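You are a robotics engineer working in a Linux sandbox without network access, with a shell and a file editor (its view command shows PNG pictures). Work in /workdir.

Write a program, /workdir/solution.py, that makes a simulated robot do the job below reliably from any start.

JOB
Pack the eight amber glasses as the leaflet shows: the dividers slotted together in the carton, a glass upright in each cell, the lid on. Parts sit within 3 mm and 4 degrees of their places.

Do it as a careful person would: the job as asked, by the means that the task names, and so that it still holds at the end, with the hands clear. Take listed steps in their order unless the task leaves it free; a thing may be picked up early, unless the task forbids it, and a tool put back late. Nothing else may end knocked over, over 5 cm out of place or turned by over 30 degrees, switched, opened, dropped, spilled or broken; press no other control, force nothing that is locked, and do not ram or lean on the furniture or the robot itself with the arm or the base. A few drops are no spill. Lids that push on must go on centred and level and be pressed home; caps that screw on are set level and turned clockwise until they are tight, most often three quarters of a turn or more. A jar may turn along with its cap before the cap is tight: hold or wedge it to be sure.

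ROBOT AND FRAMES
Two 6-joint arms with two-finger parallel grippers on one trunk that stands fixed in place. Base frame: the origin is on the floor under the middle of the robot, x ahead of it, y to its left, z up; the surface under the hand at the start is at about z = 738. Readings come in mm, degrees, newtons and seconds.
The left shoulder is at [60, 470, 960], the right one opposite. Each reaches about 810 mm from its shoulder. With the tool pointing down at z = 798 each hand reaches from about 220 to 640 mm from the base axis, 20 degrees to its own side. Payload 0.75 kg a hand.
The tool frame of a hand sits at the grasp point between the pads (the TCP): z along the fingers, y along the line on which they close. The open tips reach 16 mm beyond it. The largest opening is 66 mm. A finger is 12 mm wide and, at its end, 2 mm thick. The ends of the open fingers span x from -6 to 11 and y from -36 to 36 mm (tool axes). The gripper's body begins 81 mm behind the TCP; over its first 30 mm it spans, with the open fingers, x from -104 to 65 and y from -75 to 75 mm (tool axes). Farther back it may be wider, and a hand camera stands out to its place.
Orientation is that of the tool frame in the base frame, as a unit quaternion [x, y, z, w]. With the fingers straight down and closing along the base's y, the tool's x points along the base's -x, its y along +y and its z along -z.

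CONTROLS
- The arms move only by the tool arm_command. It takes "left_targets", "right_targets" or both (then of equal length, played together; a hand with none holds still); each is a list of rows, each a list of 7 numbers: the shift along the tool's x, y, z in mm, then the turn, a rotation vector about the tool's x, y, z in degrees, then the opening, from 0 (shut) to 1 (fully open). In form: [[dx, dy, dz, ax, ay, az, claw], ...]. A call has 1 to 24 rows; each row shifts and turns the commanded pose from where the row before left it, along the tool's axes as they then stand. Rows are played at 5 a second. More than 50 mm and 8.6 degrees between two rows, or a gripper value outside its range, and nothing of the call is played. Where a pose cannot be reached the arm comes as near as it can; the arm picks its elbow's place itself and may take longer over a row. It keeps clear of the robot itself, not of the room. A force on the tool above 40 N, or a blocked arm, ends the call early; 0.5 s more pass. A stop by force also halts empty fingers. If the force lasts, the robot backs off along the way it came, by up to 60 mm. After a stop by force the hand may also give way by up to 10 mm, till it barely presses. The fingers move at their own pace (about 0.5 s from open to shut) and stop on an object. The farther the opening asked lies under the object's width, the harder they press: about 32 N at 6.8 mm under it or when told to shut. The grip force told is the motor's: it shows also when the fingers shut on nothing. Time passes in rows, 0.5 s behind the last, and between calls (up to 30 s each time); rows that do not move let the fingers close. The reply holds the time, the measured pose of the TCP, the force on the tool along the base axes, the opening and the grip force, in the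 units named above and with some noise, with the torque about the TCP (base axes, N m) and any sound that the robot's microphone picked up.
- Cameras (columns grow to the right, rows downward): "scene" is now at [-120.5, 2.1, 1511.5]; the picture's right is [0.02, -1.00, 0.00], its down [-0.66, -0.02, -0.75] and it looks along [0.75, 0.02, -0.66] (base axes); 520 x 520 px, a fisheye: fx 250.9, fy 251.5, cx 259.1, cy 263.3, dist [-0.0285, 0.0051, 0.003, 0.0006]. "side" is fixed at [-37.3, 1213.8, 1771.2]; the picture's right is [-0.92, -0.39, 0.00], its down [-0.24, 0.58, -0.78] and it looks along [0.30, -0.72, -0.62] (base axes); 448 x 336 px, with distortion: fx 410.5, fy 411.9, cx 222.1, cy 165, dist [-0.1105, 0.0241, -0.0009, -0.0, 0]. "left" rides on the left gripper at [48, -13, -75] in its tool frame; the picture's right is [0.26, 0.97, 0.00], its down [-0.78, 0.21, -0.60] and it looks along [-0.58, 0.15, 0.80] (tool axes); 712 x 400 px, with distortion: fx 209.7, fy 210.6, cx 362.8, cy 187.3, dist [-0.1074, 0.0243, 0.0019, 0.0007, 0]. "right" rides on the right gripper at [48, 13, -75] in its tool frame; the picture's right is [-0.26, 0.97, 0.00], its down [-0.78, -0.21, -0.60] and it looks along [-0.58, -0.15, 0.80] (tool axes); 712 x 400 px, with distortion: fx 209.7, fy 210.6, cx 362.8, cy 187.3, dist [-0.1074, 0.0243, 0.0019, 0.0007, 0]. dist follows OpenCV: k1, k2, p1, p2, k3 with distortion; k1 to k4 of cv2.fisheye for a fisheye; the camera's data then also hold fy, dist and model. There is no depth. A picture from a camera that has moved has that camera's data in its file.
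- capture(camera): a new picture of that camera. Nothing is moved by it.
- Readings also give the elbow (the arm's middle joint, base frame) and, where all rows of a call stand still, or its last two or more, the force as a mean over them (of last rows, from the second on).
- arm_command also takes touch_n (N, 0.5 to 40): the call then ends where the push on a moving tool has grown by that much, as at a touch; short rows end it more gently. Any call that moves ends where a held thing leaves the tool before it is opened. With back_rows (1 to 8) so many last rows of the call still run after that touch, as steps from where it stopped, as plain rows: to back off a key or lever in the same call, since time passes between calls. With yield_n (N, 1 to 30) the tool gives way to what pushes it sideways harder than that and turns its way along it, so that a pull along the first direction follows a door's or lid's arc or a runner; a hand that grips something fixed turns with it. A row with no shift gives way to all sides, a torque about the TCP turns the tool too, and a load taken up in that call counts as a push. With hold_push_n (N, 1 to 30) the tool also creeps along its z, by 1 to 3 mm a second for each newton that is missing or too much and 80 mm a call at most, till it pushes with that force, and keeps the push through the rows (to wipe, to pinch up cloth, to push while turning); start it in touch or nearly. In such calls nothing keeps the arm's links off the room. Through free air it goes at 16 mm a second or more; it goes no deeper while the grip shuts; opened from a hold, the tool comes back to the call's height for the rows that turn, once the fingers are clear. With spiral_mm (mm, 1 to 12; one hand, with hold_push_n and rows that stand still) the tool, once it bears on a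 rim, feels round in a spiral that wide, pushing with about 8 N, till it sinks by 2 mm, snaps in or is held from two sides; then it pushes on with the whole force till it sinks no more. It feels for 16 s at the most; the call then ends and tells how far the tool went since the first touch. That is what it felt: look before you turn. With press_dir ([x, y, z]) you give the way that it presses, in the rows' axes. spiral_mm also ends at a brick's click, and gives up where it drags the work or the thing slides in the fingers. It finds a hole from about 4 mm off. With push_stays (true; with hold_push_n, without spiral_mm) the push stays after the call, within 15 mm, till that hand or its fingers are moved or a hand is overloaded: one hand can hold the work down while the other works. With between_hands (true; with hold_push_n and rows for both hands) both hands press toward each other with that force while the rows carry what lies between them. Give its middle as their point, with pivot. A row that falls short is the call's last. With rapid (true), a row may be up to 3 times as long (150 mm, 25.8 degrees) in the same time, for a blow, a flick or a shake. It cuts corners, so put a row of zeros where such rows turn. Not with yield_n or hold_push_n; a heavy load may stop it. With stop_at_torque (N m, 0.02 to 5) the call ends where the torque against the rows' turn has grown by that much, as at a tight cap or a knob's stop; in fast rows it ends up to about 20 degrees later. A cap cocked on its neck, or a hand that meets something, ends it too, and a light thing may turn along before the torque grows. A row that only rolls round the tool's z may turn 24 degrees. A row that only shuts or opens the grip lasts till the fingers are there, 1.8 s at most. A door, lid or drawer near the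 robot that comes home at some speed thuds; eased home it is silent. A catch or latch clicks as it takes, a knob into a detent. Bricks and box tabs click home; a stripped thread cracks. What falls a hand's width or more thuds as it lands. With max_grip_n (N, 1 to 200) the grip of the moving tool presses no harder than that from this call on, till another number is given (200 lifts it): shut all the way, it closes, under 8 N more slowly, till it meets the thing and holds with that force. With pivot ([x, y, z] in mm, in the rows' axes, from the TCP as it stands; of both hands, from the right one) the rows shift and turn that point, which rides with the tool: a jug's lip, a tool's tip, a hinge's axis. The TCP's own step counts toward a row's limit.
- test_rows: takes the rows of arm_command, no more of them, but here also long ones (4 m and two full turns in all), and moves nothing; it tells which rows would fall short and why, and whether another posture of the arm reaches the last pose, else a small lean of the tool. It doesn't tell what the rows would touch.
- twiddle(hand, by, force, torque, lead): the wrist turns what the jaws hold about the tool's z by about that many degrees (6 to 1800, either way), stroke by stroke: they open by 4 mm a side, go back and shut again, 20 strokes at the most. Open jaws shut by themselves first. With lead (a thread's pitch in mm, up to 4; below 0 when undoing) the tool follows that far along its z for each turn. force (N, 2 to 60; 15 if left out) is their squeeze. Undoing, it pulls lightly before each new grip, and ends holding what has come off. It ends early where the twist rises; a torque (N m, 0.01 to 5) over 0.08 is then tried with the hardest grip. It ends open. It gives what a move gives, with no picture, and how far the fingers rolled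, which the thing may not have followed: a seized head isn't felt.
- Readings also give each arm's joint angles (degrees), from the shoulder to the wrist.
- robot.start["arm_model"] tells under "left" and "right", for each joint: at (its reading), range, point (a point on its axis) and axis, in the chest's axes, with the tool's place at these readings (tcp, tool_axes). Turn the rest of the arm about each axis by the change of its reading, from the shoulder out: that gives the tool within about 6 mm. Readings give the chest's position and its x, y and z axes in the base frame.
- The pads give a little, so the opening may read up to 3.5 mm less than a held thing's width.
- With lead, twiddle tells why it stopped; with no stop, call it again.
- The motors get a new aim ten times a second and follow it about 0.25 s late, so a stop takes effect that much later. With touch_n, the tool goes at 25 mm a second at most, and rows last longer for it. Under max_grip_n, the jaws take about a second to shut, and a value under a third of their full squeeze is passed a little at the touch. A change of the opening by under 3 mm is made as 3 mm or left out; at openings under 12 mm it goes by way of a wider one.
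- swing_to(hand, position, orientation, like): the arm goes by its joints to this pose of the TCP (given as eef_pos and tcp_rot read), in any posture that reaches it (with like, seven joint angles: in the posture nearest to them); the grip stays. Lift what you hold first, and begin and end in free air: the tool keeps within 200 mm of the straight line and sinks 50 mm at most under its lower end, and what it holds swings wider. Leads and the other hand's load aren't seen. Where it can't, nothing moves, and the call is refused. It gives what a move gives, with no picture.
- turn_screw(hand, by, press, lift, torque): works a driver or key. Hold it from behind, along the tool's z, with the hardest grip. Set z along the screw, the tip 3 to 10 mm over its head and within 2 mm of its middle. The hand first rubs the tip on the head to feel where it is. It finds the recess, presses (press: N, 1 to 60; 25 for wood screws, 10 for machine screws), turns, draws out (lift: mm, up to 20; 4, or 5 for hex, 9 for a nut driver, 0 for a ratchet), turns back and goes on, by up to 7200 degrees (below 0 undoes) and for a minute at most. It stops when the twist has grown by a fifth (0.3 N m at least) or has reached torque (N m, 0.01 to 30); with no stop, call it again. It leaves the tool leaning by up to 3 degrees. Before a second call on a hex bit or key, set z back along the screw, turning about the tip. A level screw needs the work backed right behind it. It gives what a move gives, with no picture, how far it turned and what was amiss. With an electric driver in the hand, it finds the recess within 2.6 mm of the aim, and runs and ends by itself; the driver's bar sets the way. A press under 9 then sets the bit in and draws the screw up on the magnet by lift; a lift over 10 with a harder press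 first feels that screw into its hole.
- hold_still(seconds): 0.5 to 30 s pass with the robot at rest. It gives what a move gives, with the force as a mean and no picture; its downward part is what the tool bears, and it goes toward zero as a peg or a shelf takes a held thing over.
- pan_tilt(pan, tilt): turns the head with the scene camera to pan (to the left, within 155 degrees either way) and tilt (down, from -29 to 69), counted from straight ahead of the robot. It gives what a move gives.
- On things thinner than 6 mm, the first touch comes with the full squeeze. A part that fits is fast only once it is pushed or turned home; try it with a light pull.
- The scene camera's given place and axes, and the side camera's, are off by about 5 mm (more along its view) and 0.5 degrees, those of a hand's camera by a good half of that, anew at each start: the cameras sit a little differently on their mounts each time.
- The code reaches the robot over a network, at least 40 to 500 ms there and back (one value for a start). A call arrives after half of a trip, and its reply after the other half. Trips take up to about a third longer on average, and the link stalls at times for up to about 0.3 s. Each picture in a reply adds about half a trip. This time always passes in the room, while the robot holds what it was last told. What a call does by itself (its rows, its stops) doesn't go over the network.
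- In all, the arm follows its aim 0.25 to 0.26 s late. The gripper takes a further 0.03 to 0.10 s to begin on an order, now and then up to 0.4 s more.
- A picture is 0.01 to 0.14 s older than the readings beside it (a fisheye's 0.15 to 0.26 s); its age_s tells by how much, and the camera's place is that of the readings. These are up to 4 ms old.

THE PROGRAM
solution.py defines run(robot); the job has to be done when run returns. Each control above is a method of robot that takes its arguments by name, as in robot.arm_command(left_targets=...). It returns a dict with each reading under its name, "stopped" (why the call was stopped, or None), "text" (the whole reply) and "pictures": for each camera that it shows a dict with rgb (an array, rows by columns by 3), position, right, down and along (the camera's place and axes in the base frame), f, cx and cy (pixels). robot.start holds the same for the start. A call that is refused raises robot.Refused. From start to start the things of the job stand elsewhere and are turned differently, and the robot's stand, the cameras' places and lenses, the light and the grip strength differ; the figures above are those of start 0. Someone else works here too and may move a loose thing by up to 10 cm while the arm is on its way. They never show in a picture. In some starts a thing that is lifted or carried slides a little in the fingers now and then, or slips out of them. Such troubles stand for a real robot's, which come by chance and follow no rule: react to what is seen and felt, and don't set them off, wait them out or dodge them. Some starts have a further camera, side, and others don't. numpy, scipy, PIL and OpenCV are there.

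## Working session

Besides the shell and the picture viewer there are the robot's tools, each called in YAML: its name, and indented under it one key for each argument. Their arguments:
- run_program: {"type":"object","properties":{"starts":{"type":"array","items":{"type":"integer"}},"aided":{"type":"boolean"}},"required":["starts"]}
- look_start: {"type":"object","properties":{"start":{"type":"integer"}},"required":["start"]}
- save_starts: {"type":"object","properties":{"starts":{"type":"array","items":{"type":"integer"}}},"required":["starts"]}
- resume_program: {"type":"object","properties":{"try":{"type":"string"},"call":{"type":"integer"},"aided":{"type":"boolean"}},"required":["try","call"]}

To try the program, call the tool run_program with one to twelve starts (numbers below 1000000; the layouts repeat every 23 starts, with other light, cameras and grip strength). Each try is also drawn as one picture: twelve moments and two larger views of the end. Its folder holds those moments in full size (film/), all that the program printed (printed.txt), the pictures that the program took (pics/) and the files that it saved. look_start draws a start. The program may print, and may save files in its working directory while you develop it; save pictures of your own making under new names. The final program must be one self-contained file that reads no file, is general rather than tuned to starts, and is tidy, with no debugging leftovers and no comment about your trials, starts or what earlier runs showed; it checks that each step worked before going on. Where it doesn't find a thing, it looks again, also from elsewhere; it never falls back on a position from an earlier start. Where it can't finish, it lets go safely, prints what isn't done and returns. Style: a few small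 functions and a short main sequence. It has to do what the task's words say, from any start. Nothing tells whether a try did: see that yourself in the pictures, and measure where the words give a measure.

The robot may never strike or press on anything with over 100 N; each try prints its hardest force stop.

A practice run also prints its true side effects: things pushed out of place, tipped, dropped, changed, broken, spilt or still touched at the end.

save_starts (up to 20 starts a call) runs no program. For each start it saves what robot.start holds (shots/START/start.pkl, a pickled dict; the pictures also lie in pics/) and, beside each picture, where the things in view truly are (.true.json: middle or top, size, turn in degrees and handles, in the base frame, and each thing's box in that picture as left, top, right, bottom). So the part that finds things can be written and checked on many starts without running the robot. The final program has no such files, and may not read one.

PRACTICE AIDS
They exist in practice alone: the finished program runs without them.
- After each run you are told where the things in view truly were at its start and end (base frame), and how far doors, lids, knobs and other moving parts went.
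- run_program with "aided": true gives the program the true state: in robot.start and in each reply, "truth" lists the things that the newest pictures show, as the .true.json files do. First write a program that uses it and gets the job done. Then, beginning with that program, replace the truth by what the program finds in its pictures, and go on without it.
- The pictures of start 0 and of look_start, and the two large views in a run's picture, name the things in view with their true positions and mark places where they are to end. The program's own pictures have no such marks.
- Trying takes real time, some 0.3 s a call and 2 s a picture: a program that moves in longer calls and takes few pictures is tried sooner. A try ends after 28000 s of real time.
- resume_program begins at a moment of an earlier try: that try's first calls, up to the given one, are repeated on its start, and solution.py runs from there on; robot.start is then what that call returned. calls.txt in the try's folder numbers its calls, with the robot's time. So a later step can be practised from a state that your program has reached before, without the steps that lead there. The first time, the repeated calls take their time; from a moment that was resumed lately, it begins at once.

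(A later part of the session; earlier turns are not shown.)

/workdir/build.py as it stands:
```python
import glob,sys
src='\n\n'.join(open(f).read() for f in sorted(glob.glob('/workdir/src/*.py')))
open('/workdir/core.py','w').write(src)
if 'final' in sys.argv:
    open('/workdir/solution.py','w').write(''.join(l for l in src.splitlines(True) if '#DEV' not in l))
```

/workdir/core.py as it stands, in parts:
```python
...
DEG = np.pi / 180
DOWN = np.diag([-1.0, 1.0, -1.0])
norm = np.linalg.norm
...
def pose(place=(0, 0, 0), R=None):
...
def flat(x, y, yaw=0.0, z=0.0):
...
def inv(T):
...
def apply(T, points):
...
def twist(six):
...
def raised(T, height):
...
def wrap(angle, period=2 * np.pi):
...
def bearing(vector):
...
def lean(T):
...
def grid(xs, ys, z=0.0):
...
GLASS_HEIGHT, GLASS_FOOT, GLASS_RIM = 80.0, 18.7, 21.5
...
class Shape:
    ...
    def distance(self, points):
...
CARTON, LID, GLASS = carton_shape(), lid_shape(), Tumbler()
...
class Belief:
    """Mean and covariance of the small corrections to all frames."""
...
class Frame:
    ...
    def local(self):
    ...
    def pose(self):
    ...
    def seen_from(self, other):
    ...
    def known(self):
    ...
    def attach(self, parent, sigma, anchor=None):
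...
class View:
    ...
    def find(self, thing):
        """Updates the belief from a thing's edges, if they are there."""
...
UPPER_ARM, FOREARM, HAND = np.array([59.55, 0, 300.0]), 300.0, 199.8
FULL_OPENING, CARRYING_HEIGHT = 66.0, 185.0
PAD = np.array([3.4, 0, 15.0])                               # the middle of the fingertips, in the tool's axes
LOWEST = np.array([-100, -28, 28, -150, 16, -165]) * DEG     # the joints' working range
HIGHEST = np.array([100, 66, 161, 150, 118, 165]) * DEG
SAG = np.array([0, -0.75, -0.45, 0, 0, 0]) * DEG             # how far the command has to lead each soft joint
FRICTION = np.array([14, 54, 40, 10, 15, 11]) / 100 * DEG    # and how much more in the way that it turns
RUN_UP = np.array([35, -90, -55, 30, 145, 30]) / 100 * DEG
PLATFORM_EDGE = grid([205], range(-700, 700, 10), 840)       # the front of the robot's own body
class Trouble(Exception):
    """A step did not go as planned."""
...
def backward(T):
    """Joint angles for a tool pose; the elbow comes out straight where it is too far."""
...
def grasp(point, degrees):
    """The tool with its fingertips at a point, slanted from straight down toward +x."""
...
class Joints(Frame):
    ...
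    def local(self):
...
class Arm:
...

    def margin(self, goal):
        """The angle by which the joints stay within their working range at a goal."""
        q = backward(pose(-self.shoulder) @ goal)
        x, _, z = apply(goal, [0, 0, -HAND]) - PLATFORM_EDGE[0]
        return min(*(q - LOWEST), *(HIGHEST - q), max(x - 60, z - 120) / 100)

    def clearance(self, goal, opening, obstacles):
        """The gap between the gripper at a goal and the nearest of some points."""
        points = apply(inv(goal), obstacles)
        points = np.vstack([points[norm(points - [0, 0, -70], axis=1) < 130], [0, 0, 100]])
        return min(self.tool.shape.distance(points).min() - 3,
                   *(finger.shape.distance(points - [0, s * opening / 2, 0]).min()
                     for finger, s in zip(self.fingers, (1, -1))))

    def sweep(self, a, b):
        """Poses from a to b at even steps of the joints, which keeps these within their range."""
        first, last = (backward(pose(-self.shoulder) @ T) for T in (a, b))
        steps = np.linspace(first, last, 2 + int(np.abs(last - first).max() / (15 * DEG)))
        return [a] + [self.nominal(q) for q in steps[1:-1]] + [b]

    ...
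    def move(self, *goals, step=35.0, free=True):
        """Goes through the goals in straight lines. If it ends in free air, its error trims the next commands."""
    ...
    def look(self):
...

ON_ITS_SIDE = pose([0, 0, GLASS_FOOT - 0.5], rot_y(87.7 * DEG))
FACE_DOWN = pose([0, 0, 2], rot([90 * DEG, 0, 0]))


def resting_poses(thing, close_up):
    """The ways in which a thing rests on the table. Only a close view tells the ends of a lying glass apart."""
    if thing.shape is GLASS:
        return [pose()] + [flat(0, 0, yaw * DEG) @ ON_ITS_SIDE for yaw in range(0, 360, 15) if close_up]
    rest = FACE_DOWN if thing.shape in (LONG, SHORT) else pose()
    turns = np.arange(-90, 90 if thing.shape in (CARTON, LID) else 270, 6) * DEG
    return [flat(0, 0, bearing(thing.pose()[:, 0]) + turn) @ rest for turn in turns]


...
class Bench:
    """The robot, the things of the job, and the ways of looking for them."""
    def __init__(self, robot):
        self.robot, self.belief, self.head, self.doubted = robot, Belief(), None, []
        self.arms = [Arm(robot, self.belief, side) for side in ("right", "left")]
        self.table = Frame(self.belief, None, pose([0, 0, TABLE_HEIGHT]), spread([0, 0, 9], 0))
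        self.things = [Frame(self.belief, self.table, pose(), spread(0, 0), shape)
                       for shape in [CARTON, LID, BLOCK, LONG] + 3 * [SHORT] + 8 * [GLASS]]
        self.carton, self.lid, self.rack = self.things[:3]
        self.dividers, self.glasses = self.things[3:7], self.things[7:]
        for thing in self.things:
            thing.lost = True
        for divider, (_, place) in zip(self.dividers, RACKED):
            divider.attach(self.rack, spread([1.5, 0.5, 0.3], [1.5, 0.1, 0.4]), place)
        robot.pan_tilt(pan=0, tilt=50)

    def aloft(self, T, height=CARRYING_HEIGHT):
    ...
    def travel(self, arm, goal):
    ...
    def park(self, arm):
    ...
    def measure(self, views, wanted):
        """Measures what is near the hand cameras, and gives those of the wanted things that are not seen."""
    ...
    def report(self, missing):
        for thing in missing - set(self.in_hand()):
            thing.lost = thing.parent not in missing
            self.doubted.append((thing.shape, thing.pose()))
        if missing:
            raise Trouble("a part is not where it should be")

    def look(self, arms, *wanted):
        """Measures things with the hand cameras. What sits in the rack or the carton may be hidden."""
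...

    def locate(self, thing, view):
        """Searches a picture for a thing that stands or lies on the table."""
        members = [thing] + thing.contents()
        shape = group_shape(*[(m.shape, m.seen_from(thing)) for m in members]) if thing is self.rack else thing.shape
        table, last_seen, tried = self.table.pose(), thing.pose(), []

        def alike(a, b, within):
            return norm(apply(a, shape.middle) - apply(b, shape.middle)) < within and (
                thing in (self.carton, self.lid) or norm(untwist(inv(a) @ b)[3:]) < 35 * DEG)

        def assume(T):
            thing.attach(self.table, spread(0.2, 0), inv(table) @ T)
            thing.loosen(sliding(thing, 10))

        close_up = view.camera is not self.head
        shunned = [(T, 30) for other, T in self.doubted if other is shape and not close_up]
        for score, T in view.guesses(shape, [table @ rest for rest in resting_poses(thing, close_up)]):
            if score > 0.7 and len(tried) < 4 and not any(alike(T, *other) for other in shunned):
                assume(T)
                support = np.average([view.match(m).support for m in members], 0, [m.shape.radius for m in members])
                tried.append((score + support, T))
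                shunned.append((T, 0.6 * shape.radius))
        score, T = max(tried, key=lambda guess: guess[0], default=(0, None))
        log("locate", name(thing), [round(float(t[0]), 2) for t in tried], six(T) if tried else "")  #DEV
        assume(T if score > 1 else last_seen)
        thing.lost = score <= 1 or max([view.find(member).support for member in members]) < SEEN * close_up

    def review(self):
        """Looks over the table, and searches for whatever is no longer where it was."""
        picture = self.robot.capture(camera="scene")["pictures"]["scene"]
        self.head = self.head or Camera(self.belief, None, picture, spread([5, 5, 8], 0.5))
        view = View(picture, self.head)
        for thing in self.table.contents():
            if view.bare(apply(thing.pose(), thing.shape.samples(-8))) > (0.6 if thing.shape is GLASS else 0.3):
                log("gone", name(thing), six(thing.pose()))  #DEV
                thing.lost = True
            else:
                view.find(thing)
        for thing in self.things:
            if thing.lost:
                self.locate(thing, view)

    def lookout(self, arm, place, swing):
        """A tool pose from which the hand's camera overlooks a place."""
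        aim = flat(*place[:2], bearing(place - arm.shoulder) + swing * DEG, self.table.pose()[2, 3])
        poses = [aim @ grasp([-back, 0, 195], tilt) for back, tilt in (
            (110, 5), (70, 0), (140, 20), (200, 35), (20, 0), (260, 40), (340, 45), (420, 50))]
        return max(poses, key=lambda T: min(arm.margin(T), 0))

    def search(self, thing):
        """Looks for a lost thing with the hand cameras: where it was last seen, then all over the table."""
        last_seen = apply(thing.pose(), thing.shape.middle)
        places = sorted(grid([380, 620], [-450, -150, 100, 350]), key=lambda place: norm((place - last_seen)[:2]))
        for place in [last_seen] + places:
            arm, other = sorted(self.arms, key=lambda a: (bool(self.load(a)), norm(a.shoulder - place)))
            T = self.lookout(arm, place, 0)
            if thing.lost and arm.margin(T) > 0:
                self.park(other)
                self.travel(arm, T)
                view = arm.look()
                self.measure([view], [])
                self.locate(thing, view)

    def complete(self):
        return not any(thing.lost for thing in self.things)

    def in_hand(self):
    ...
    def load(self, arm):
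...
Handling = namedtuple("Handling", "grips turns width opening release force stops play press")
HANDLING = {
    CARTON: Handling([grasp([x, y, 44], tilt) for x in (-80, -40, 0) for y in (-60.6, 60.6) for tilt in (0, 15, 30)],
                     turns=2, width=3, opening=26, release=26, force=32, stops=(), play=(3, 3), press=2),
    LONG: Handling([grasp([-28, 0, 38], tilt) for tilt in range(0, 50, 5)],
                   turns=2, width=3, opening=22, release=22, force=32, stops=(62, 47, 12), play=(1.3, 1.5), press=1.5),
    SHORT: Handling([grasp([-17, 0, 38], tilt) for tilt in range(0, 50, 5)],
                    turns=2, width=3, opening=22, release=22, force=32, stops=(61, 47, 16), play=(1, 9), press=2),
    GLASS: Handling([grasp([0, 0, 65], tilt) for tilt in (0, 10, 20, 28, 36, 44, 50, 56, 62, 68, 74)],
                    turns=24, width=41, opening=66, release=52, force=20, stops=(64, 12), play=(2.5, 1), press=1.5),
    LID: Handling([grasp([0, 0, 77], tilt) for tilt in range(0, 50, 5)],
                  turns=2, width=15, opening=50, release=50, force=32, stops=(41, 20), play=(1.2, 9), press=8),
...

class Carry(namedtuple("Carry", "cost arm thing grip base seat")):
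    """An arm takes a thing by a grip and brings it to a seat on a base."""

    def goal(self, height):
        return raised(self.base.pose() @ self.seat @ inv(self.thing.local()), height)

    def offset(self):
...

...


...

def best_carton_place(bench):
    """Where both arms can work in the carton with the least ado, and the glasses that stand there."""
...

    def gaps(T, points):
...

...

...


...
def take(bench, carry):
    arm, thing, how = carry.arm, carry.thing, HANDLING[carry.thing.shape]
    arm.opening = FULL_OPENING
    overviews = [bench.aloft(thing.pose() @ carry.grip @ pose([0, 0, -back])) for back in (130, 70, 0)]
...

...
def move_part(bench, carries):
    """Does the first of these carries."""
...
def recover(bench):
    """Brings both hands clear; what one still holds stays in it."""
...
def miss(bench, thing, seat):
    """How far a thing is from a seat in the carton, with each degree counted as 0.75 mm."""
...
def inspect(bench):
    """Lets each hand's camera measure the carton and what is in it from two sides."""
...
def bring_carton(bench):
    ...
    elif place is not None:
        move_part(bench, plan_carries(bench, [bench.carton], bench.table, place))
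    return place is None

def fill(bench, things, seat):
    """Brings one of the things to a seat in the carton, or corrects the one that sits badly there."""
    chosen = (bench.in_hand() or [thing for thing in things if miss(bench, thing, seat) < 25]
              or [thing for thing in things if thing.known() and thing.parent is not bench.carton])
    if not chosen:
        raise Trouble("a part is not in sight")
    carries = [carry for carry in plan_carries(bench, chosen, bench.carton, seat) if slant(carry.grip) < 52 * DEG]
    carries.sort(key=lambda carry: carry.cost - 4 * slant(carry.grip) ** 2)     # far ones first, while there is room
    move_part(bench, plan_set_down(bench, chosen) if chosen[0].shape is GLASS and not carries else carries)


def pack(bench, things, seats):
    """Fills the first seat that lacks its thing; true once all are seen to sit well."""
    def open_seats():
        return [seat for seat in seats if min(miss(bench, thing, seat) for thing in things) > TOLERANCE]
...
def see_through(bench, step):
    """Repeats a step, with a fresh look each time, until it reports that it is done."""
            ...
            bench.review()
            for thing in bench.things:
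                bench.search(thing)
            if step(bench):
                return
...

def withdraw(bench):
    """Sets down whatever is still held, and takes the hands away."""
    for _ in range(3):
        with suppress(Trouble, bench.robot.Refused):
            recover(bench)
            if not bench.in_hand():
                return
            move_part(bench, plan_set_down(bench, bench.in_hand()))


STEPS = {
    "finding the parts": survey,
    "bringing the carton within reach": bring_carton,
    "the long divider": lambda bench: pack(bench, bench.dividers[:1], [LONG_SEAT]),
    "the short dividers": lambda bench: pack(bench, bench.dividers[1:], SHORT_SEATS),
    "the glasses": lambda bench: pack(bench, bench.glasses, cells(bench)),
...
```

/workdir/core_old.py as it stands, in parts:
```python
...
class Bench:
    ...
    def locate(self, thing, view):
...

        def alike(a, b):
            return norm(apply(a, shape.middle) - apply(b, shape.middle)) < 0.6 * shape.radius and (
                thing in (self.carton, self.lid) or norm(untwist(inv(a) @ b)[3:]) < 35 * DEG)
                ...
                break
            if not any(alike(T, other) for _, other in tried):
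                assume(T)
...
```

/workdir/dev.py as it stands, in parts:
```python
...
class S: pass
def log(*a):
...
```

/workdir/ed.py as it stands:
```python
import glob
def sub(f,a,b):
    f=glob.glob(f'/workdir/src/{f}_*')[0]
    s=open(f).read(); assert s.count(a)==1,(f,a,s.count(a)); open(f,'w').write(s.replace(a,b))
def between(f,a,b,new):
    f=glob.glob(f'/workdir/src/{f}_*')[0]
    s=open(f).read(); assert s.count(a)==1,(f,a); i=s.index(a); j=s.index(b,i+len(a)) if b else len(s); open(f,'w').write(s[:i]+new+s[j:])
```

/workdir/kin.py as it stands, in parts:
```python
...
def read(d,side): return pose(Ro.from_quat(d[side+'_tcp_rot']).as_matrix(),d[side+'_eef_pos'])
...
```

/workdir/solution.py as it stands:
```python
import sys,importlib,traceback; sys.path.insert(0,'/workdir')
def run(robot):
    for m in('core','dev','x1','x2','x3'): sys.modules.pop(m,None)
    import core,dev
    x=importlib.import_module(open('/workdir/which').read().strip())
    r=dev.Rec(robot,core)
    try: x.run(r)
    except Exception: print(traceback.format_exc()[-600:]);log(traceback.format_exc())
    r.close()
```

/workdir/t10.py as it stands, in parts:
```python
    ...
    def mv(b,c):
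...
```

```bash
cd /workdir && cat > /tmp/e.py <<'E'
from ed import *
# reach
sub('e','''LOWEST = np.array([-100, -28, 28, -150, 16, -165]) * DEG     # the joints' working range
HIGHEST = np.array([100, 66, 161, 150, 118, 165]) * DEG
''','''LOWEST = np.array([-100, -28, 28, -150, 16, -165]) * DEG     # the joints' working range
HIGHEST = np.array([100, 66, 161, 150, 118, 165]) * DEG
RESERVE = np.array([5, 2, 6, 3, 8, 3]) * DEG                 # how much farther they go if nothing else will do
'''.replace('[5, 2, 6, 3, 8, 3]','[5, 3.5, 5, 5, 8, 3]').replace('DEG                 # how much','DEG               # how much'))
between('e','    def margin(','    def sweep(','''    def margin(self, goal):
        """How far the joints stay within their working range at a goal; -1 uses up their reserve."""
        q = backward(pose(-self.shoulder) @ goal)
        x, _, z = apply(goal, [0, 0, -HAND]) - PLATFORM_EDGE[0]
        return min(*np.minimum(q - LOWEST, HIGHEST - q) / RESERVE, max(x - 65, z - 125) / 8)

    def clearance(self, goal, opening, obstacles, table):
        """The gap between the gripper at a goal and the nearest of some points; none if it meets the table."""
        points = apply(inv(goal), obstacles)
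        points = np.vstack([points[norm(points - [0, 0, -90], axis=1) < 150], [0, 0, 100]])
        parts = [(self.tool.shape, 0, 3)] + [(f.shape, s * opening / 2, 0) for f, s in zip(self.fingers, (1, -1))]
        if any(apply(goal, shape.vertices + [0, y, 0])[:, 2].min() < table + 3 + 2 * pad for shape, y, pad in parts):
            return 0.0
        return min(shape.distance(points - [0, y, 0]).min() - pad for shape, y, pad in parts)

''')
between('g','''    GLASS: Handling(''','''    LID: Handling''','''    GLASS: Handling([grasp([0, 0, 65], tilt) for tilt in (0, 10, 20, 28, 36, 44, 50, 55)]
                    + [grasp([-4, 0, 70], tilt) for tilt in (55, 58, 61, 64)],
                    turns=36, width=41, opening=66, release=52, force=20, stops=(64, 12), play=(2.5, 1), press=1.5),
''')
between('g','''

class Carry(''','def best_carton_place','''LYING_GLASS = HANDLING[GLASS]._replace(
    grips=[grasp([0, 0, 48], tilt) @ flat(0, 0, roll) for tilt in range(34, 150, 10) for roll in (0, np.pi)],
    width=40, opening=56, force=26)


class Carry(namedtuple("Carry", "cost arm thing how grip base seat")):
    """An arm takes a thing by a grip and brings it to a seat on a base."""

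    def goal(self, height):
        return raised(self.base.pose() @ self.seat @ inv(self.thing.local()), height)

    def offset(self):
        """How the thing is shifted and turned from its seat, in the axes of the base."""
        return pose(-self.seat[:3, 3]) @ self.thing.seen_from(self.base) @ pose(R=self.seat[:3, :3].T)

    def settle(self, height, within):
        self.arm.settle(self.goal(height), self.thing.local()[:3, 3], within)


def slant(grip):
    return np.pi - lean(grip)


def lying(thing):
    return thing.shape is GLASS and lean(thing.pose()) > 45 * DEG


def effort(bench, arm, T, opening, obstacles):
    """How awkward a tool pose is; infinite if it is out of reach or touches something."""
    if arm.margin(T) < -1 or arm.margin(bench.aloft(T)) < -1:
        return np.inf
    gap = arm.clearance(T, opening, obstacles, bench.table.pose()[2, 3])
    q, margin = backward(pose(-arm.shoulder) @ T), min(arm.margin(T), arm.margin(bench.aloft(T)))
    strain = 1 / (1 + 2.5 * margin) if margin > 0 else 1 - 8 * margin
    return 8 / min(gap, 25) + strain + 0.1 * (q[3] ** 2 + q[5] ** 2) + 3 * T[2, 1] ** 2 if gap > 1.5 else np.inf


def plan_carries(bench, thing, base, seats):
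    """The easiest carry of a thing to each of the seats that it can be brought to."""
    how, obstacles = LYING_GLASS if lying(thing) else HANDLING[thing.shape], bench.obstacles(thing)

    def approaches(arm, grip, T, opening):
        turns = [(effort(bench, arm, T @ flat(0, 0, turn) @ grip, opening, obstacles), turn)
                 for turn in np.arange(how.turns) * 2 * np.pi / how.turns]
        return [option for option in sorted(turns)[:1] if option[0] < np.inf]

    holds = [(arm, inv(thing.local()), 0, 0) for arm in bench.arms if bench.load(arm) is thing] or [
        (arm, grip, *start) for arm in bench.arms for grip in how.grips
        for start in approaches(arm, grip, thing.pose(), how.opening)]
    for seat in seats:
        carries = [Carry(a + b + 2 * slant(grip) ** 2, arm, thing, how, flat(0, 0, first) @ grip, base,
                         seat @ flat(0, 0, second - first))
                   for arm, grip, a, first in holds for b, second in approaches(arm, grip, base.pose() @ seat, how.release)]
        if carries:
            yield min(carries, key=lambda carry: carry.cost)


def plan_set_down(bench, things, keep_free=np.zeros((0, 3))):
    """Carries to a free spot of the table that is easy to reach: upright if that can be done, else laid handily."""
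    spots = sorted(grid(range(280, 640, 30), range(-560, 300, 30))[:, :2], key=lambda spot: norm(spot - [350, 170]))
    for thing in things:
        taken = np.vstack([bench.obstacles(thing), keep_free])[:, :2]
        room = norm(thing.shape.vertices[:, :2], axis=1).max() + 40 + 30 * lying(thing)
        seats = [flat(*spot) for spot in spots
                 if norm(taken - spot, axis=1).min() > room and norm(spot - thing.pose()[:2, 3]) > 40]
        if lying(thing):
            seats += [seat @ flat(0, 0, yaw * DEG) @ ON_ITS_SIDE for seat in seats for yaw in (0, 60, -60)
                      if min(norm((seat[:3, 3] - arm.shoulder)[:2]) for arm in bench.arms) < 460]
        yield from sorted(itertools.islice(plan_carries(bench, thing, bench.table, seats), 4), key=lambda c: c.cost)


''')
sub('f','ON_ITS_SIDE = pose([0, 0, GLASS_FOOT - 0.5]','ON_ITS_SIDE = pose([-GLASS_HEIGHT / 2, 0, GLASS_FOOT - 0.5]')
sub('h','arm, thing, how = carry.arm, carry.thing, HANDLING[carry.thing.shape]\n    arm.opening','arm, thing, how = carry.arm, carry.thing, carry.how\n    arm.opening')
import glob,re
f=glob.glob('src/h_*')[0];s=open(f).read().replace('HANDLING[carry.thing.shape]','carry.how');open(f,'w').write(s)
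sub('i','plan_carries(bench, [bench.carton], bench.table, place)','plan_carries(bench, bench.carton, bench.table, [place])')
between('i','def fill(','def pack(','''def fill(bench, things, seat):
    """Brings one of the things to a seat in the carton, or corrects the one that sits badly there."""
    chosen = (bench.in_hand() or [thing for thing in things if miss(bench, thing, seat) < 25]
              or [thing for thing in things if thing.known() and thing.parent is not bench.carton])
    if not chosen:
        raise Trouble("a part is not in sight")
    carries = [carry for thing in chosen if not lying(thing) for carry in plan_carries(bench, thing, bench.carton, [seat])]
    carries.sort(key=lambda carry: carry.cost - 4 * slant(carry.grip) ** 2)     # far ones first, while there is room
    if chosen[0].shape is GLASS:
        carries = [carry for carry in carries if slant(carry.grip) < 52 * DEG] or plan_set_down(bench, chosen)
    move_part(bench, carries)


''')
between('i','def withdraw(','STEPS =','''def withdraw(bench):
    """Sets down whatever is still held, and takes the hands away."""
    for _ in range(3):
        with suppress(Trouble, bench.robot.Refused):
            for arm in filter(bench.load, bench.arms):
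                if bench.load(arm).seen_from(bench.table)[2, 3] < 20:
                    arm.grip(FULL_OPENING)
            recover(bench)
            if bench.in_hand():
                move_part(bench, plan_set_down(bench, bench.in_hand()))


''')
sub('i','''            for thing in bench.things:
                bench.search(thing)
''','')
between('f','''        for thing in self.things:
            if thing.lost:
                self.locate(thing, view)''','''    def lookout''','''        lost = {thing: thing.pose() for thing in self.things if thing.lost}
        for thing in lost:
            self.locate(thing, view)
        for thing, last_seen in lost.items():
            if thing.lost or thing.shape is GLASS and not first:
                self.search(thing, [last_seen] if thing.lost else [thing.pose(), last_seen])

''')
sub('f','''        picture = self.robot.capture(camera="scene")["pictures"]["scene"]
''','''        picture, first = self.robot.capture(camera="scene")["pictures"]["scene"], self.head is None
''')
between('f','    def search(','''            arm, other = sorted''','''    def search(self, thing, likely):
        """Looks for a thing with the hand cameras: at its likely poses, then all over the table."""
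        thing.lost, likely = True, [apply(T, thing.shape.middle) for T in likely]
        places = sorted(grid([380, 620], [-450, -150, 100, 350]), key=lambda place: norm((place - likely[-1])[:2]))
        for place in likely + places:
''')
between('f','''        close_up = view.camera is not self.head''','''        for score, T in view''','''        close_up = view.camera is not self.head
''')
sub('f','''not any(alike(T, *other) for other in shunned)''','''not any(alike(T, other) for _, other in tried)''')
sub('f','''                shunned.append((T, 0.6 * shape.radius))
''','')
sub('f','def alike(a, b, within):','def alike(a, b):')
sub('f','< within and (','< 0.6 * shape.radius and (')
sub('f','''            self.doubted.append((thing.shape, thing.pose()))
''','')
sub('f','self.head, self.doubted = robot, Belief(), None, []','self.head = robot, Belief(), None')
E
python3 - < /tmp/e.py; python3 build.py; cat t10.py; grep -h "locate" runs/021*/log.txt | awk '$1 ~ /\|1\]/ {gsub(/[\[,]/,"",$4); print $3,$4}' | sort -k1,1 -k2,2n | awk '{a[$1]=a[$1]" "$2; n[$1]++; if(n[$1]<=6) b[$1]=a[$1]} END{for(k in b) print k,b[k]}';  grep -h "locate" runs/021*/log.txt | awk '$1 !~ /\|1\]/' | cut -c1-100
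```

```text
"""Plans all layouts from the truth."""
from t4 import *
import json,builtins,core,dev
dev.S.core=core
for s in map(int,sys.argv[1:]) if sys.argv[1:] else range(23):
    r=R();r.start=pickle.load(open(f'shots/{s}/start.pkl','rb'));b=Bench(r);T={}
    import glob
    for f in glob.glob(f'shots/{s}/pics/*.true.json'):
        d=json.load(open(f))
        for t in (d if isinstance(d,list) else d['things']): T[t['name'],tuple(t['centre'])]=t
    of=lambda n:[flat(*t['centre'][:2],t['yaw']*DEG) for t in T.values() if t['name']==n]
    z=spread(0,0);b.carton.attach(b.table,z,of('glassware carton')[0]);b.lid.attach(b.table,z,of('carton lid')[0]);b.rack.attach(b.table,z,of('long divider')[0]@flat(0,48))
    for g,P in zip(b.glasses,of('amber glass')): g.attach(b.table,z,P)
    o=[];t0=time.time()
    def mv(b,c):
        c=next(iter(c),None)
        if not c: raise Trouble('none')
        o.append(f"{name(c.thing)[0] if c.base is b.carton else name(c.thing)[0].upper()}{c.arm.side[0]}{slant(c.grip)/DEG:.0f}:{c.cost-2*slant(c.grip)**2:.1f}"+(f"({c.seat[0,3]:.0f},{c.seat[1,3]:.0f},{bearing(c.seat[:,0])/DEG:.0f})" if c.thing is b.carton else ''))
        if c.base is b.carton: c.thing.attach(c.arm.tool,z,inv(c.grip));watching_pose(b,[a for a in b.arms if a is not c.arm][0],c)
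        c.thing.attach(c.base,z,c.seat)
    core.move_part=mv;b.review=lambda:0;core.recover=core.inspect=lambda b:0;builtins.log=lambda *a:0;r.Refused=KeyError;b.table.anchor=pose([0,0,[t for t in T.values() if t['name']=='glassware carton'][0]['centre'][2]-30])
    try:
        see_through(b,bring_carton);see_through(b,pack,b.dividers[:1],[LONG_SEAT]);see_through(b,pack,b.dividers[1:],SHORT_SEATS)
        o.append('L%.0f'%(min(a.margin(b.lookout(a,P,w)) for a in b.arms for w in(-20,20) for P in (b.carton.pose()[:3,3],of('glassware carton')[0][:3,3]))/DEG))
        see_through(b,pack,b.glasses,cells(b));see_through(b,pack,[b.lid],[LID_SEAT])
    except Trouble as e: o.append('FAIL')
    print(s,f'{time.time()-t0:.0f}s',*o)
block  1.14 1.15 1.16 1.16 1.17 1.18
lid  1.64 1.67 1.69 1.71] 1.72] 1.73]
glass  1.49 1.52 1.56 1.6 1.6 1.61
carton  1.53 1.6 1.64 1.68 1.68 1.7
[254|95] locate glass [1.7, 1.49, 1.42, .96] [808.9 298.1 732.9 0 0 0]
[190|72] locate glass [1.7, 1.04, .95, .88] [686.8 -121.7 738.2 0 0 0]
[203|75] locate glass [.95, .88, .8] [858.5 -14.9 738.1 0 0 0]
[205|76] locate glass [1.77, 1.76, 1.1, .98] [667.7 -186.6 756.3 67.6 67.6 -70.4]
[229|83] locate glass [1.71, 1.53, 1.37, .92] [717.3 248.5 740.1 0 0 0]
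[24|9] locate carton [1.77] [421.8 31.5 730.7 0 0 -83.6]
[414|153] locate glass [1.07, 1.02, 1.01, 1.01] [270.8 153.1 731.8 0 0 0]
[447|166] locate glass [1.02, 1.01, 1.01, .93] [286.1 179.8 731.8 0 0 0]
[453|168] locate glass [1.02, 1.01, .92, .93] [797.5 -87.4 731.8 0 0 0]
[447|156] locate glass [1.02, .96, .93, .97] [770.8 23.3 747.5 0 0 0]
[548|200] locate glass [1.85, 1.65, .96, .91] [431.1 347.7 735.5 0 0 0]
[211|78] locate glass [1.56, 1.01, .94, .93] [637.2 80.5 746.7 0 0 0]
[429|155] locate glass [.93, .92, .85, .95] [858.5 -117.9 746.2 0 0 0]
[433|156] locate glass [1.77, 1.62, 1.13, 1.31] [671.5 198.9 764.4 88.6 51.2 -92.2]
[470|166] locate glass [.93, .91, .85, .92] [850.9 -167.5 746.2 0 0 0]
[472|167] locate glass [1.81, 1.68, 1.35, 1.23] [736.4 164.5 764.4 88.6 51.2 -92.2]
```

```bash
cd /workdir && python3 sh.py 021_start216 3 176 60 536 360 1.3 156 164 165 && cp v/a.png v/b.png && python3 sh.py 021_start211 2 176 60 536 360 1.3 165 167 && cp v/a.png v/c.png && python3 sh.py 021_start208 1 176 60 536 360 1.3 76 && python3 -c "
import cv2,numpy as np
a,b,c=[cv2.imread(f'v/{n}.png') for n in 'abc'];cv2.imwrite('v/a.png',np.vstack([b,np.hstack([c,a])]))"
```

```text
(no output)
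```

View /workdir/v/a.png

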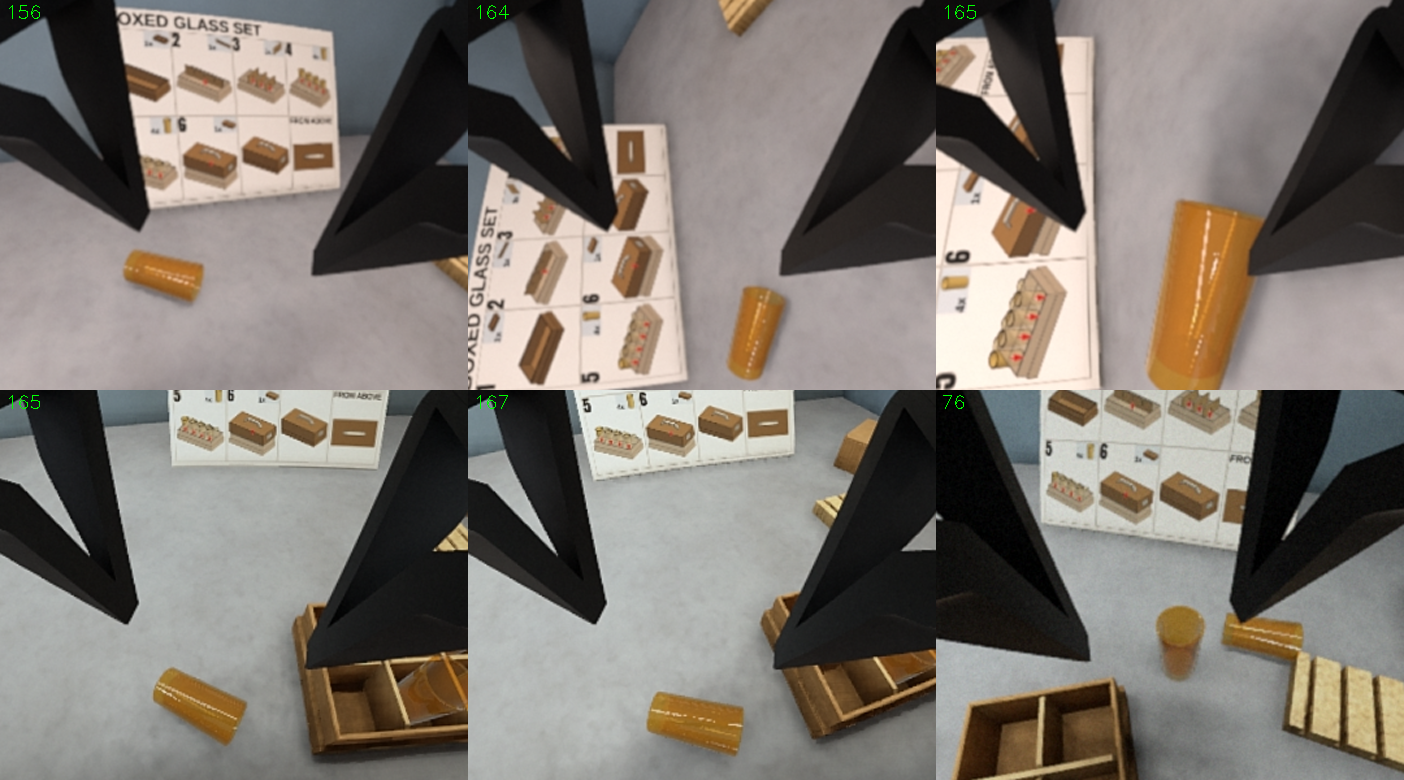

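```bash
cd /workdir && cat > /tmp/e.py <<'E'
from ed import *
between('f','def resting_poses','    rest = FACE_DOWN','''def resting_poses(thing, fallen):
    """The ways in which a thing may rest on the table."""
    if thing.shape is GLASS:
        return [pose()] + fallen * [UPTURNED, *(flat(0, 0, yaw * DEG) @ ON_ITS_SIDE for yaw in range(0, 360, 15))]
''')
sub('f','FACE_DOWN = ','UPTURNED = pose([0, 0, GLASS_HEIGHT], DOWN)\nFACE_DOWN = ')
sub('f','def locate(self, thing, view):','def locate(self, thing, view, fallen=True):')
sub('f','resting_poses(thing, close_up)','resting_poses(thing, fallen)')
sub('f','''        close_up = view.camera is not self.head
''','''        thing.lost = True
''')
between('f','        assume(T if score > 1','    def review','''        found = score > (1.0 if thing is self.rack else 1.3)
        assume(T if found else last_seen)
        thing.lost = not found
        for member in found * members:
            view.find(member)

''')
sub('f','''        for thing in lost:
            self.locate(thing, view)''','''        for thing in lost:
            self.locate(thing, view, fallen=not first)''')
between('f','    def search(','    def complete','''    def peer(self, thing, place, swing):
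        """Searches round one place with a hand camera; true if the thing is found."""
        arm, other = sorted(self.arms, key=lambda a: (bool(self.load(a)), norm(a.shoulder - place)))
        T, thing.lost = self.lookout(arm, place, swing), True
        if arm.margin(T) > 0:
            self.park(other)
            self.travel(arm, T)
            view = arm.look()
            self.measure([view], [])
            self.locate(thing, view)
        return not thing.lost

    def search(self, thing, likely):
        """Looks for a thing at its likely poses, then all over the table, and takes a second look at what it finds."""
        likely = [apply(T, thing.shape.middle) for T in likely]
        places = sorted(grid([380, 620], [-450, -150, 100, 350]), key=lambda place: norm((place - likely[-1])[:2]))
        for place in likely + places:
            if self.peer(thing, place, 15) and self.peer(thing, apply(thing.pose(), thing.shape.middle), 0):
                break

''')
E
python3 - < /tmp/e.py; python3 build.py; export OPENBLAS_NUM_THREADS=1
python3 - <<'E'
s=open('/workdir/t10.py').read()
s=s.replace("r=R();r.start","r=R();r.pan_tilt=lambda **k:0;r.start")
i=s.index("        see_through(b,bring_carton)");j=s.index("    except Trouble")
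s=s[:i]+'''        S=list(STEPS.values())
        for st in S[1:4]: see_through(b,st)
        if os.environ.get('LY'):
            o.clear();rng=np.random.default_rng(s);g=b.glasses[0]
            for k in range(3):
                while True:
                    p=rng.uniform([260,-250],[740,430]);g.attach(b.table,z,flat(*p,rng.uniform(0,6.3))@(UPTURNED if rng.random()<.1 else ON_ITS_SIDE))
                    if GLASS.distance(apply(inv(g.pose()),b.obstacles(g))).min()>2: break
                a=min(b.arms,key=lambda a:norm(a.shoulder[:2]-p));o.append(f"| r{norm(a.shoulder[:2]-p):.0f} "+('up' if lean(g.pose())>3 else f"a{wrap(bearing(g.pose()[:,2])-bearing(p-a.shoulder[:2]))/DEG:.0f}"))
                try:
                    for i in range(4):
                        if lying(g): mv(b,plan_set_down(b,[g]))
                except Trouble: o.append('FAIL')
        else:
            for st in S[4:]: see_through(b,st)
'''+s[j:]
open('/workdir/t10.py','w').write(s.replace('import json,','import os,json,'))
E
(python3 t10.py $(seq 0 11) > /tmp/a.txt &  python3 t10.py $(seq 12 22) > /tmp/b.txt; wait); cat /tmp/a.txt /tmp/b.txt | grep -v Trying | sed -E 's/ [a-z]+[0-9]+:[01]\.[0-9]//g'
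```

```text
0 18s Gl0:0.8 Cr0:0.9(315,-60,90) sr10:2.4 sr10:2.4 gl36:2.1
1 13s sr10:2.3 sr15:2.3 gr44:2.0 gl44:2.1 gl44:2.2 gl44:2.4 gr44:2.5 gl28:2.0 gr20:2.1
2 14s sr10:2.2 sr10:2.2 gl44:2.0 gr36:2.0
3 13s Gl28:1.2 Cr15:1.1(315,-60,-90) sr10:2.4 sr10:2.4 gr36:2.1 gl28:2.0 gr36:2.5 Gl55:2.0
4 16s Gl0:0.8 Cl15:1.0(315,-60,-90) sr10:2.3 sr10:2.3
5 17s Cr0:0.9(375,-120,0) sr10:2.3 sr10:2.2 gl50:2.2 gl44:2.0 gl44:2.4
6 17s Gl10:0.9 Cl0:1.1(315,-45,-90) sr10:2.3 sr10:2.3 gl44:2.0 gr36:2.2
7 13s sr10:2.2 sr10:2.2 gr36:2.1 gl44:2.1 gr44:3.6 gl44:2.5
8 13s Cr0:0.9(315,-60,90) sr10:2.3 sr10:2.3
9 15s Cr0:1.0(315,-105,-90) sr10:2.3 sr10:2.3 gl44:2.1 gl36:2.1
10 14s Cr0:0.9(315,-60,90) sr10:2.3 sr10:2.3 gl44:2.1 gr36:2.3
11 15s Cl15:0.9(315,-60,90) sr10:2.3 sr10:2.3 gr36:2.0
12 20s Gl20:1.0 Cr0:0.8(375,-90,-120) sr10:2.5 sr10:2.5
13 16s Cr0:1.0(390,-60,-165) sr10:2.3 sr10:2.3 gr28:2.0
14 15s Cl15:1.0(315,-90,90) sr15:2.5 sr20:2.7 sr25:2.2 gl44:2.4 gl36:2.3 gl20:2.0
15 20s Gl10:0.9 Gl0:0.8 Cr0:0.9(315,-60,90) sr15:2.3 sr10:2.3
16 14s Cr0:0.9(315,-60,90) sr10:2.3 sr10:2.3 gl28:2.0 Gr50:1.7
17 15s Cr0:1.0(315,-60,90) sr10:2.3 sr10:2.3
18 11s sr10:2.3 sr10:2.3 gl44:2.0 gr50:2.8 gl20:2.0
19 16s Cr0:0.9(315,-90,-90) sr10:2.4 sr10:2.4 gl44:2.1 gl36:2.2
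20 15s Cr0:1.0(375,-90,-180) sr15:2.2 sr10:2.3 gr36:2.0
21 14s Cl0:0.9(315,-60,-90) sr10:2.3 sr10:2.3 gr28:2.4
22 17s Gl28:1.3 Cr0:1.0(375,-90,0) sr10:2.2 sr10:2.2 gl50:2.2 gr36:2.0
```

```bash
cd /workdir && export OPENBLAS_NUM_THREADS=1 LY=1; (timeout 500 python3 -u t10.py $(seq 0 7) > /tmp/a.txt &  timeout 500 python3 -u t10.py $(seq 12 19) > /tmp/b.txt; wait); cat /tmp/a.txt /tmp/b.txt | grep -v Trying
```

```text
0 5s | r647 up Gr124:2.3 Gr54:1.9 | r598 a-131 FAIL | r468 up FAIL
1 3s | r452 a61 Gl34:2.0 | r556 a-10 Gr64:2.9 | r522 a-115 Gr34:2.4
2 2s | r430 a-118 Gl54:6.0 | r486 a-174 Gl64:2.8 | r712 a162 FAIL
3 4s | r627 a113 Gr44:1.6 | r518 a-55 Gl54:3.1 | r209 a124 Gl74:3.4
4 2s | r751 up FAIL | r676 a-27 Gr74:3.4 | r711 a-5 FAIL
5 3s | r611 a-158 Gl34:1.8 | r227 a-114 Gl74:3.3 | r413 a-28 Gl44:2.3
6 4s | r645 a89 Gl54:1.1 | r734 a-93 FAIL | r608 a-11 Gr104:1.3 Gr54:1.3
7 2s | r512 a-68 Gl54:1.9 | r366 a22 Gl44:1.9 | r708 a144 FAIL
12 4s | r329 a82 Gl44:1.2 | r645 a13 FAIL | r434 a105 Gl44:1.3
13 4s | r631 a-55 FAIL | r249 up FAIL | r639 a108 Gl44:1.9
14 5s | r759 a-144 FAIL | r538 up Gl124:3.3 Gl64:2.0 | r699 a-10 Gl134:3.1 Gl64:2.0
15 10s | r558 up Gl124:5.7 Gr64:4.7 | r572 a-135 Gr44:1.4 | r423 a-70 Gl74:0.9 Gl54:4.8
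16 3s | r637 a76 Gr124:2.0 Gr54:2.9 | r371 a28 FAIL | r615 a110 Gr44:2.2
17 2s | r689 a173 Gr44:2.4 | r599 a69 Gr74:2.5 | r244 up FAIL
18 4s | r455 up Gl124:1.6 Gl44:2.2 | r746 a-101 FAIL | r646 up Gl124:1.8 Gl44:2.2
19 4s | r412 up FAIL | r363 a-9 Gl44:2.1 | r585 a-81 Gl64:2.7
```

```bash
cd /workdir && cat > /tmp/e.py <<'E'
from ed import *
sub('g','range(34, 150, 10)','range(29, 150, 5)')
between('g','def plan_set_down','def best_carton','''def plan_set_down(bench, things, keep_free=np.zeros((0, 3))):
    """Carries to a free spot of the table that is easy to reach: upright if that can be done, else laid handily."""
    def remoteness(T):
        return norm(T[:2, 3] - [350, 170]) / 150

    spots = sorted(map(pose, grid(range(280, 640, 35), range(-560, 300, 35))), key=remoteness)
    for thing in things:
        taken = np.vstack([bench.obstacles(thing), keep_free])[:, :2]
        room = norm(thing.shape.vertices[:, :2], axis=1).max() + 40 + 25 * lying(thing)
        upright = [T for T in spots if norm(taken - T[:2, 3], axis=1).min() > room
                   and (lying(thing) or norm((T - thing.pose())[:2, 3]) > 40)]
        handy = [T @ flat(0, 0, yaw * DEG) @ ON_ITS_SIDE for T in upright for yaw in (0, 60, -60)
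                 if lying(thing) and any(norm((T[:3, 3] - arm.shoulder)[:2]) < 460 for arm in bench.arms)]
        for seats in (upright, handy):
            carries = itertools.islice(plan_carries(bench, thing, bench.table, seats), 30)
            yield from sorted(carries, key=lambda carry: carry.cost + remoteness(carry.seat))


''')
E
python3 - < /tmp/e.py; python3 build.py; export OPENBLAS_NUM_THREADS=1 LY=1; sed -i 's/o.clear();rng/o.clear();[setattr(h,"lost",True) for h in b.glasses];rng/' t10.py; (timeout 500 python3 -u t10.py $(seq 0 7) > /tmp/a.txt &  timeout 500 python3 -u t10.py $(seq 12 19) > /tmp/b.txt; wait); cat /tmp/a.txt /tmp/b.txt | grep -v Trying
cat > x3.py <<'E'
"""Practice: lets glasses fall and stands them up again."""
from core import *
import dev
def true(b,g):
    m=apply(g.pose(),GLASS.middle);t=min((t for t in dev.S.rec.truth if t['name']=='amber glass'),key=lambda t:norm(t['centre']-m));return f"{(t['centre']-m).round()} tilt {t.get('tilt')} vs {lean(g.pose())/DEG:.0f}"
def stand(b):
    L=[g for g in b.glasses if g.known() and (lying(g) or g in b.in_hand())]
    if L:
        log('LYING',true(b,L[0]));move_part(b,plan_set_down(b,L));log('AFTER',true(b,L[0]))
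    return not L
def run(robot):
    b=Bench(robot);recover(b);b.review();inspect(b);rng=np.random.default_rng(1)
    for k in range(7):
        try:
            G=[g for g in b.glasses if g.known() and not lying(g)];g=G[rng.integers(len(G))];c=next(plan_set_down(b,[g]),None)
            if not c: continue
            recover(b);take(b,c);c.arm.move(b.aloft(c.arm.tool.pose()),step=15)
            obs=b.obstacles(g)[:,:2];P=[p for p in rng.uniform([300,-250],[660,380],(300,2)) if norm(obs-p,axis=1).min()>70]
            d=next(plan_carries(b,g,b.table,[flat(*p) for p in P]),c);b.travel(c.arm,b.aloft(d.goal(0)));T=c.arm.tool.pose()
            log('DROP',g.pose()[:2,3]);c.arm.opening=66;c.arm.move(pose([*rng.normal(size=2)*25,0])@T@twist([0,0,0,0,.2,0]),step=30)
            recover(b);see_through(b,stand)
        except Trouble as e:
            log('GAVE UP',e);withdraw(b)
            for g in b.glasses:
                if g.lost or lying(g): b.glasses=[h for h in b.glasses if h is not g];b.things=[h for h in b.things if not h.lost]
E
echo x3 > which
```

```text
0 46s | r647 up Gl129:2.0 Gl29:1.7 | r598 a-131 Gl34:1.5 | r468 up Gl119:1.6 Gl29:1.7
1 25s | r452 a61 Gl39:1.7 | r556 a-10 Gr59:2.5 | r522 a-115 Gr49:1.8
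2 28s | r537 up Gl119:1.6 Gl29:1.6 | r430 a-118 Gl54:1.6 | r486 a-174 Gl44:2.4
3 25s | r627 a113 Gr39:1.8 | r518 a-55 Gl59:1.9 | r437 a-69 Gl59:1.8
4 34s | r751 up Gl119:9.5 Gl29:1.7 | r676 a-27 Gr69:3.2 | r711 a-5 Gl134:2.1 Gl29:1.6
5 26s | r611 a-158 Gl34:1.8 | r512 up Gl119:1.6 Gl29:1.6 | r227 a-114 Gl74:3.2
6 30s | r645 a89 Gl54:1.1 | r734 a-93 FAIL | r608 a-11 Gr99:1.8 Gr39:2.6
7 23s | r512 a-68 Gl44:2.0 | r366 a22 Gl44:1.9 | r708 a144 Gl34:1.9
12 40s | r329 a82 Gl29:1.7 | r645 a13 Gl109:1.4 Gl44:1.9 | r434 a105 Gl29:1.6
13 40s | r631 a-55 Gl84:1.7 Gl44:2.0 | r249 up Gl119:2.4 Gl29:1.6 | r639 a108 Gl44:2.1
14 39s | r759 a-144 FAIL | r615 a-50 Gl79:1.8 Gl44:1.9 | r538 up Gl119:1.6 Gl29:1.6
15 45s | r558 up Gl119:1.6 Gl29:1.7 | r572 a-135 Gr39:1.3 | r423 a-70 Gl29:1.9
16 20s | r637 a76 Gl69:2.7 | r282 a105 Gl29:1.8 | r371 a28 Gl39:2.0
17 25s | r689 a173 Gr44:2.6 | r599 a69 Gr69:2.6 | r244 up Gl119:2.5 Gl29:1.7
18 32s | r455 up Gl119:1.6 Gl29:1.6 | r746 a-101 FAIL | r646 up Gl119:1.7 Gl29:1.6
19 36s | r412 up Gl119:1.7 Gl29:1.6 | r419 a-45 Gl39:1.9 | r363 a-9 Gl49:1.7
```

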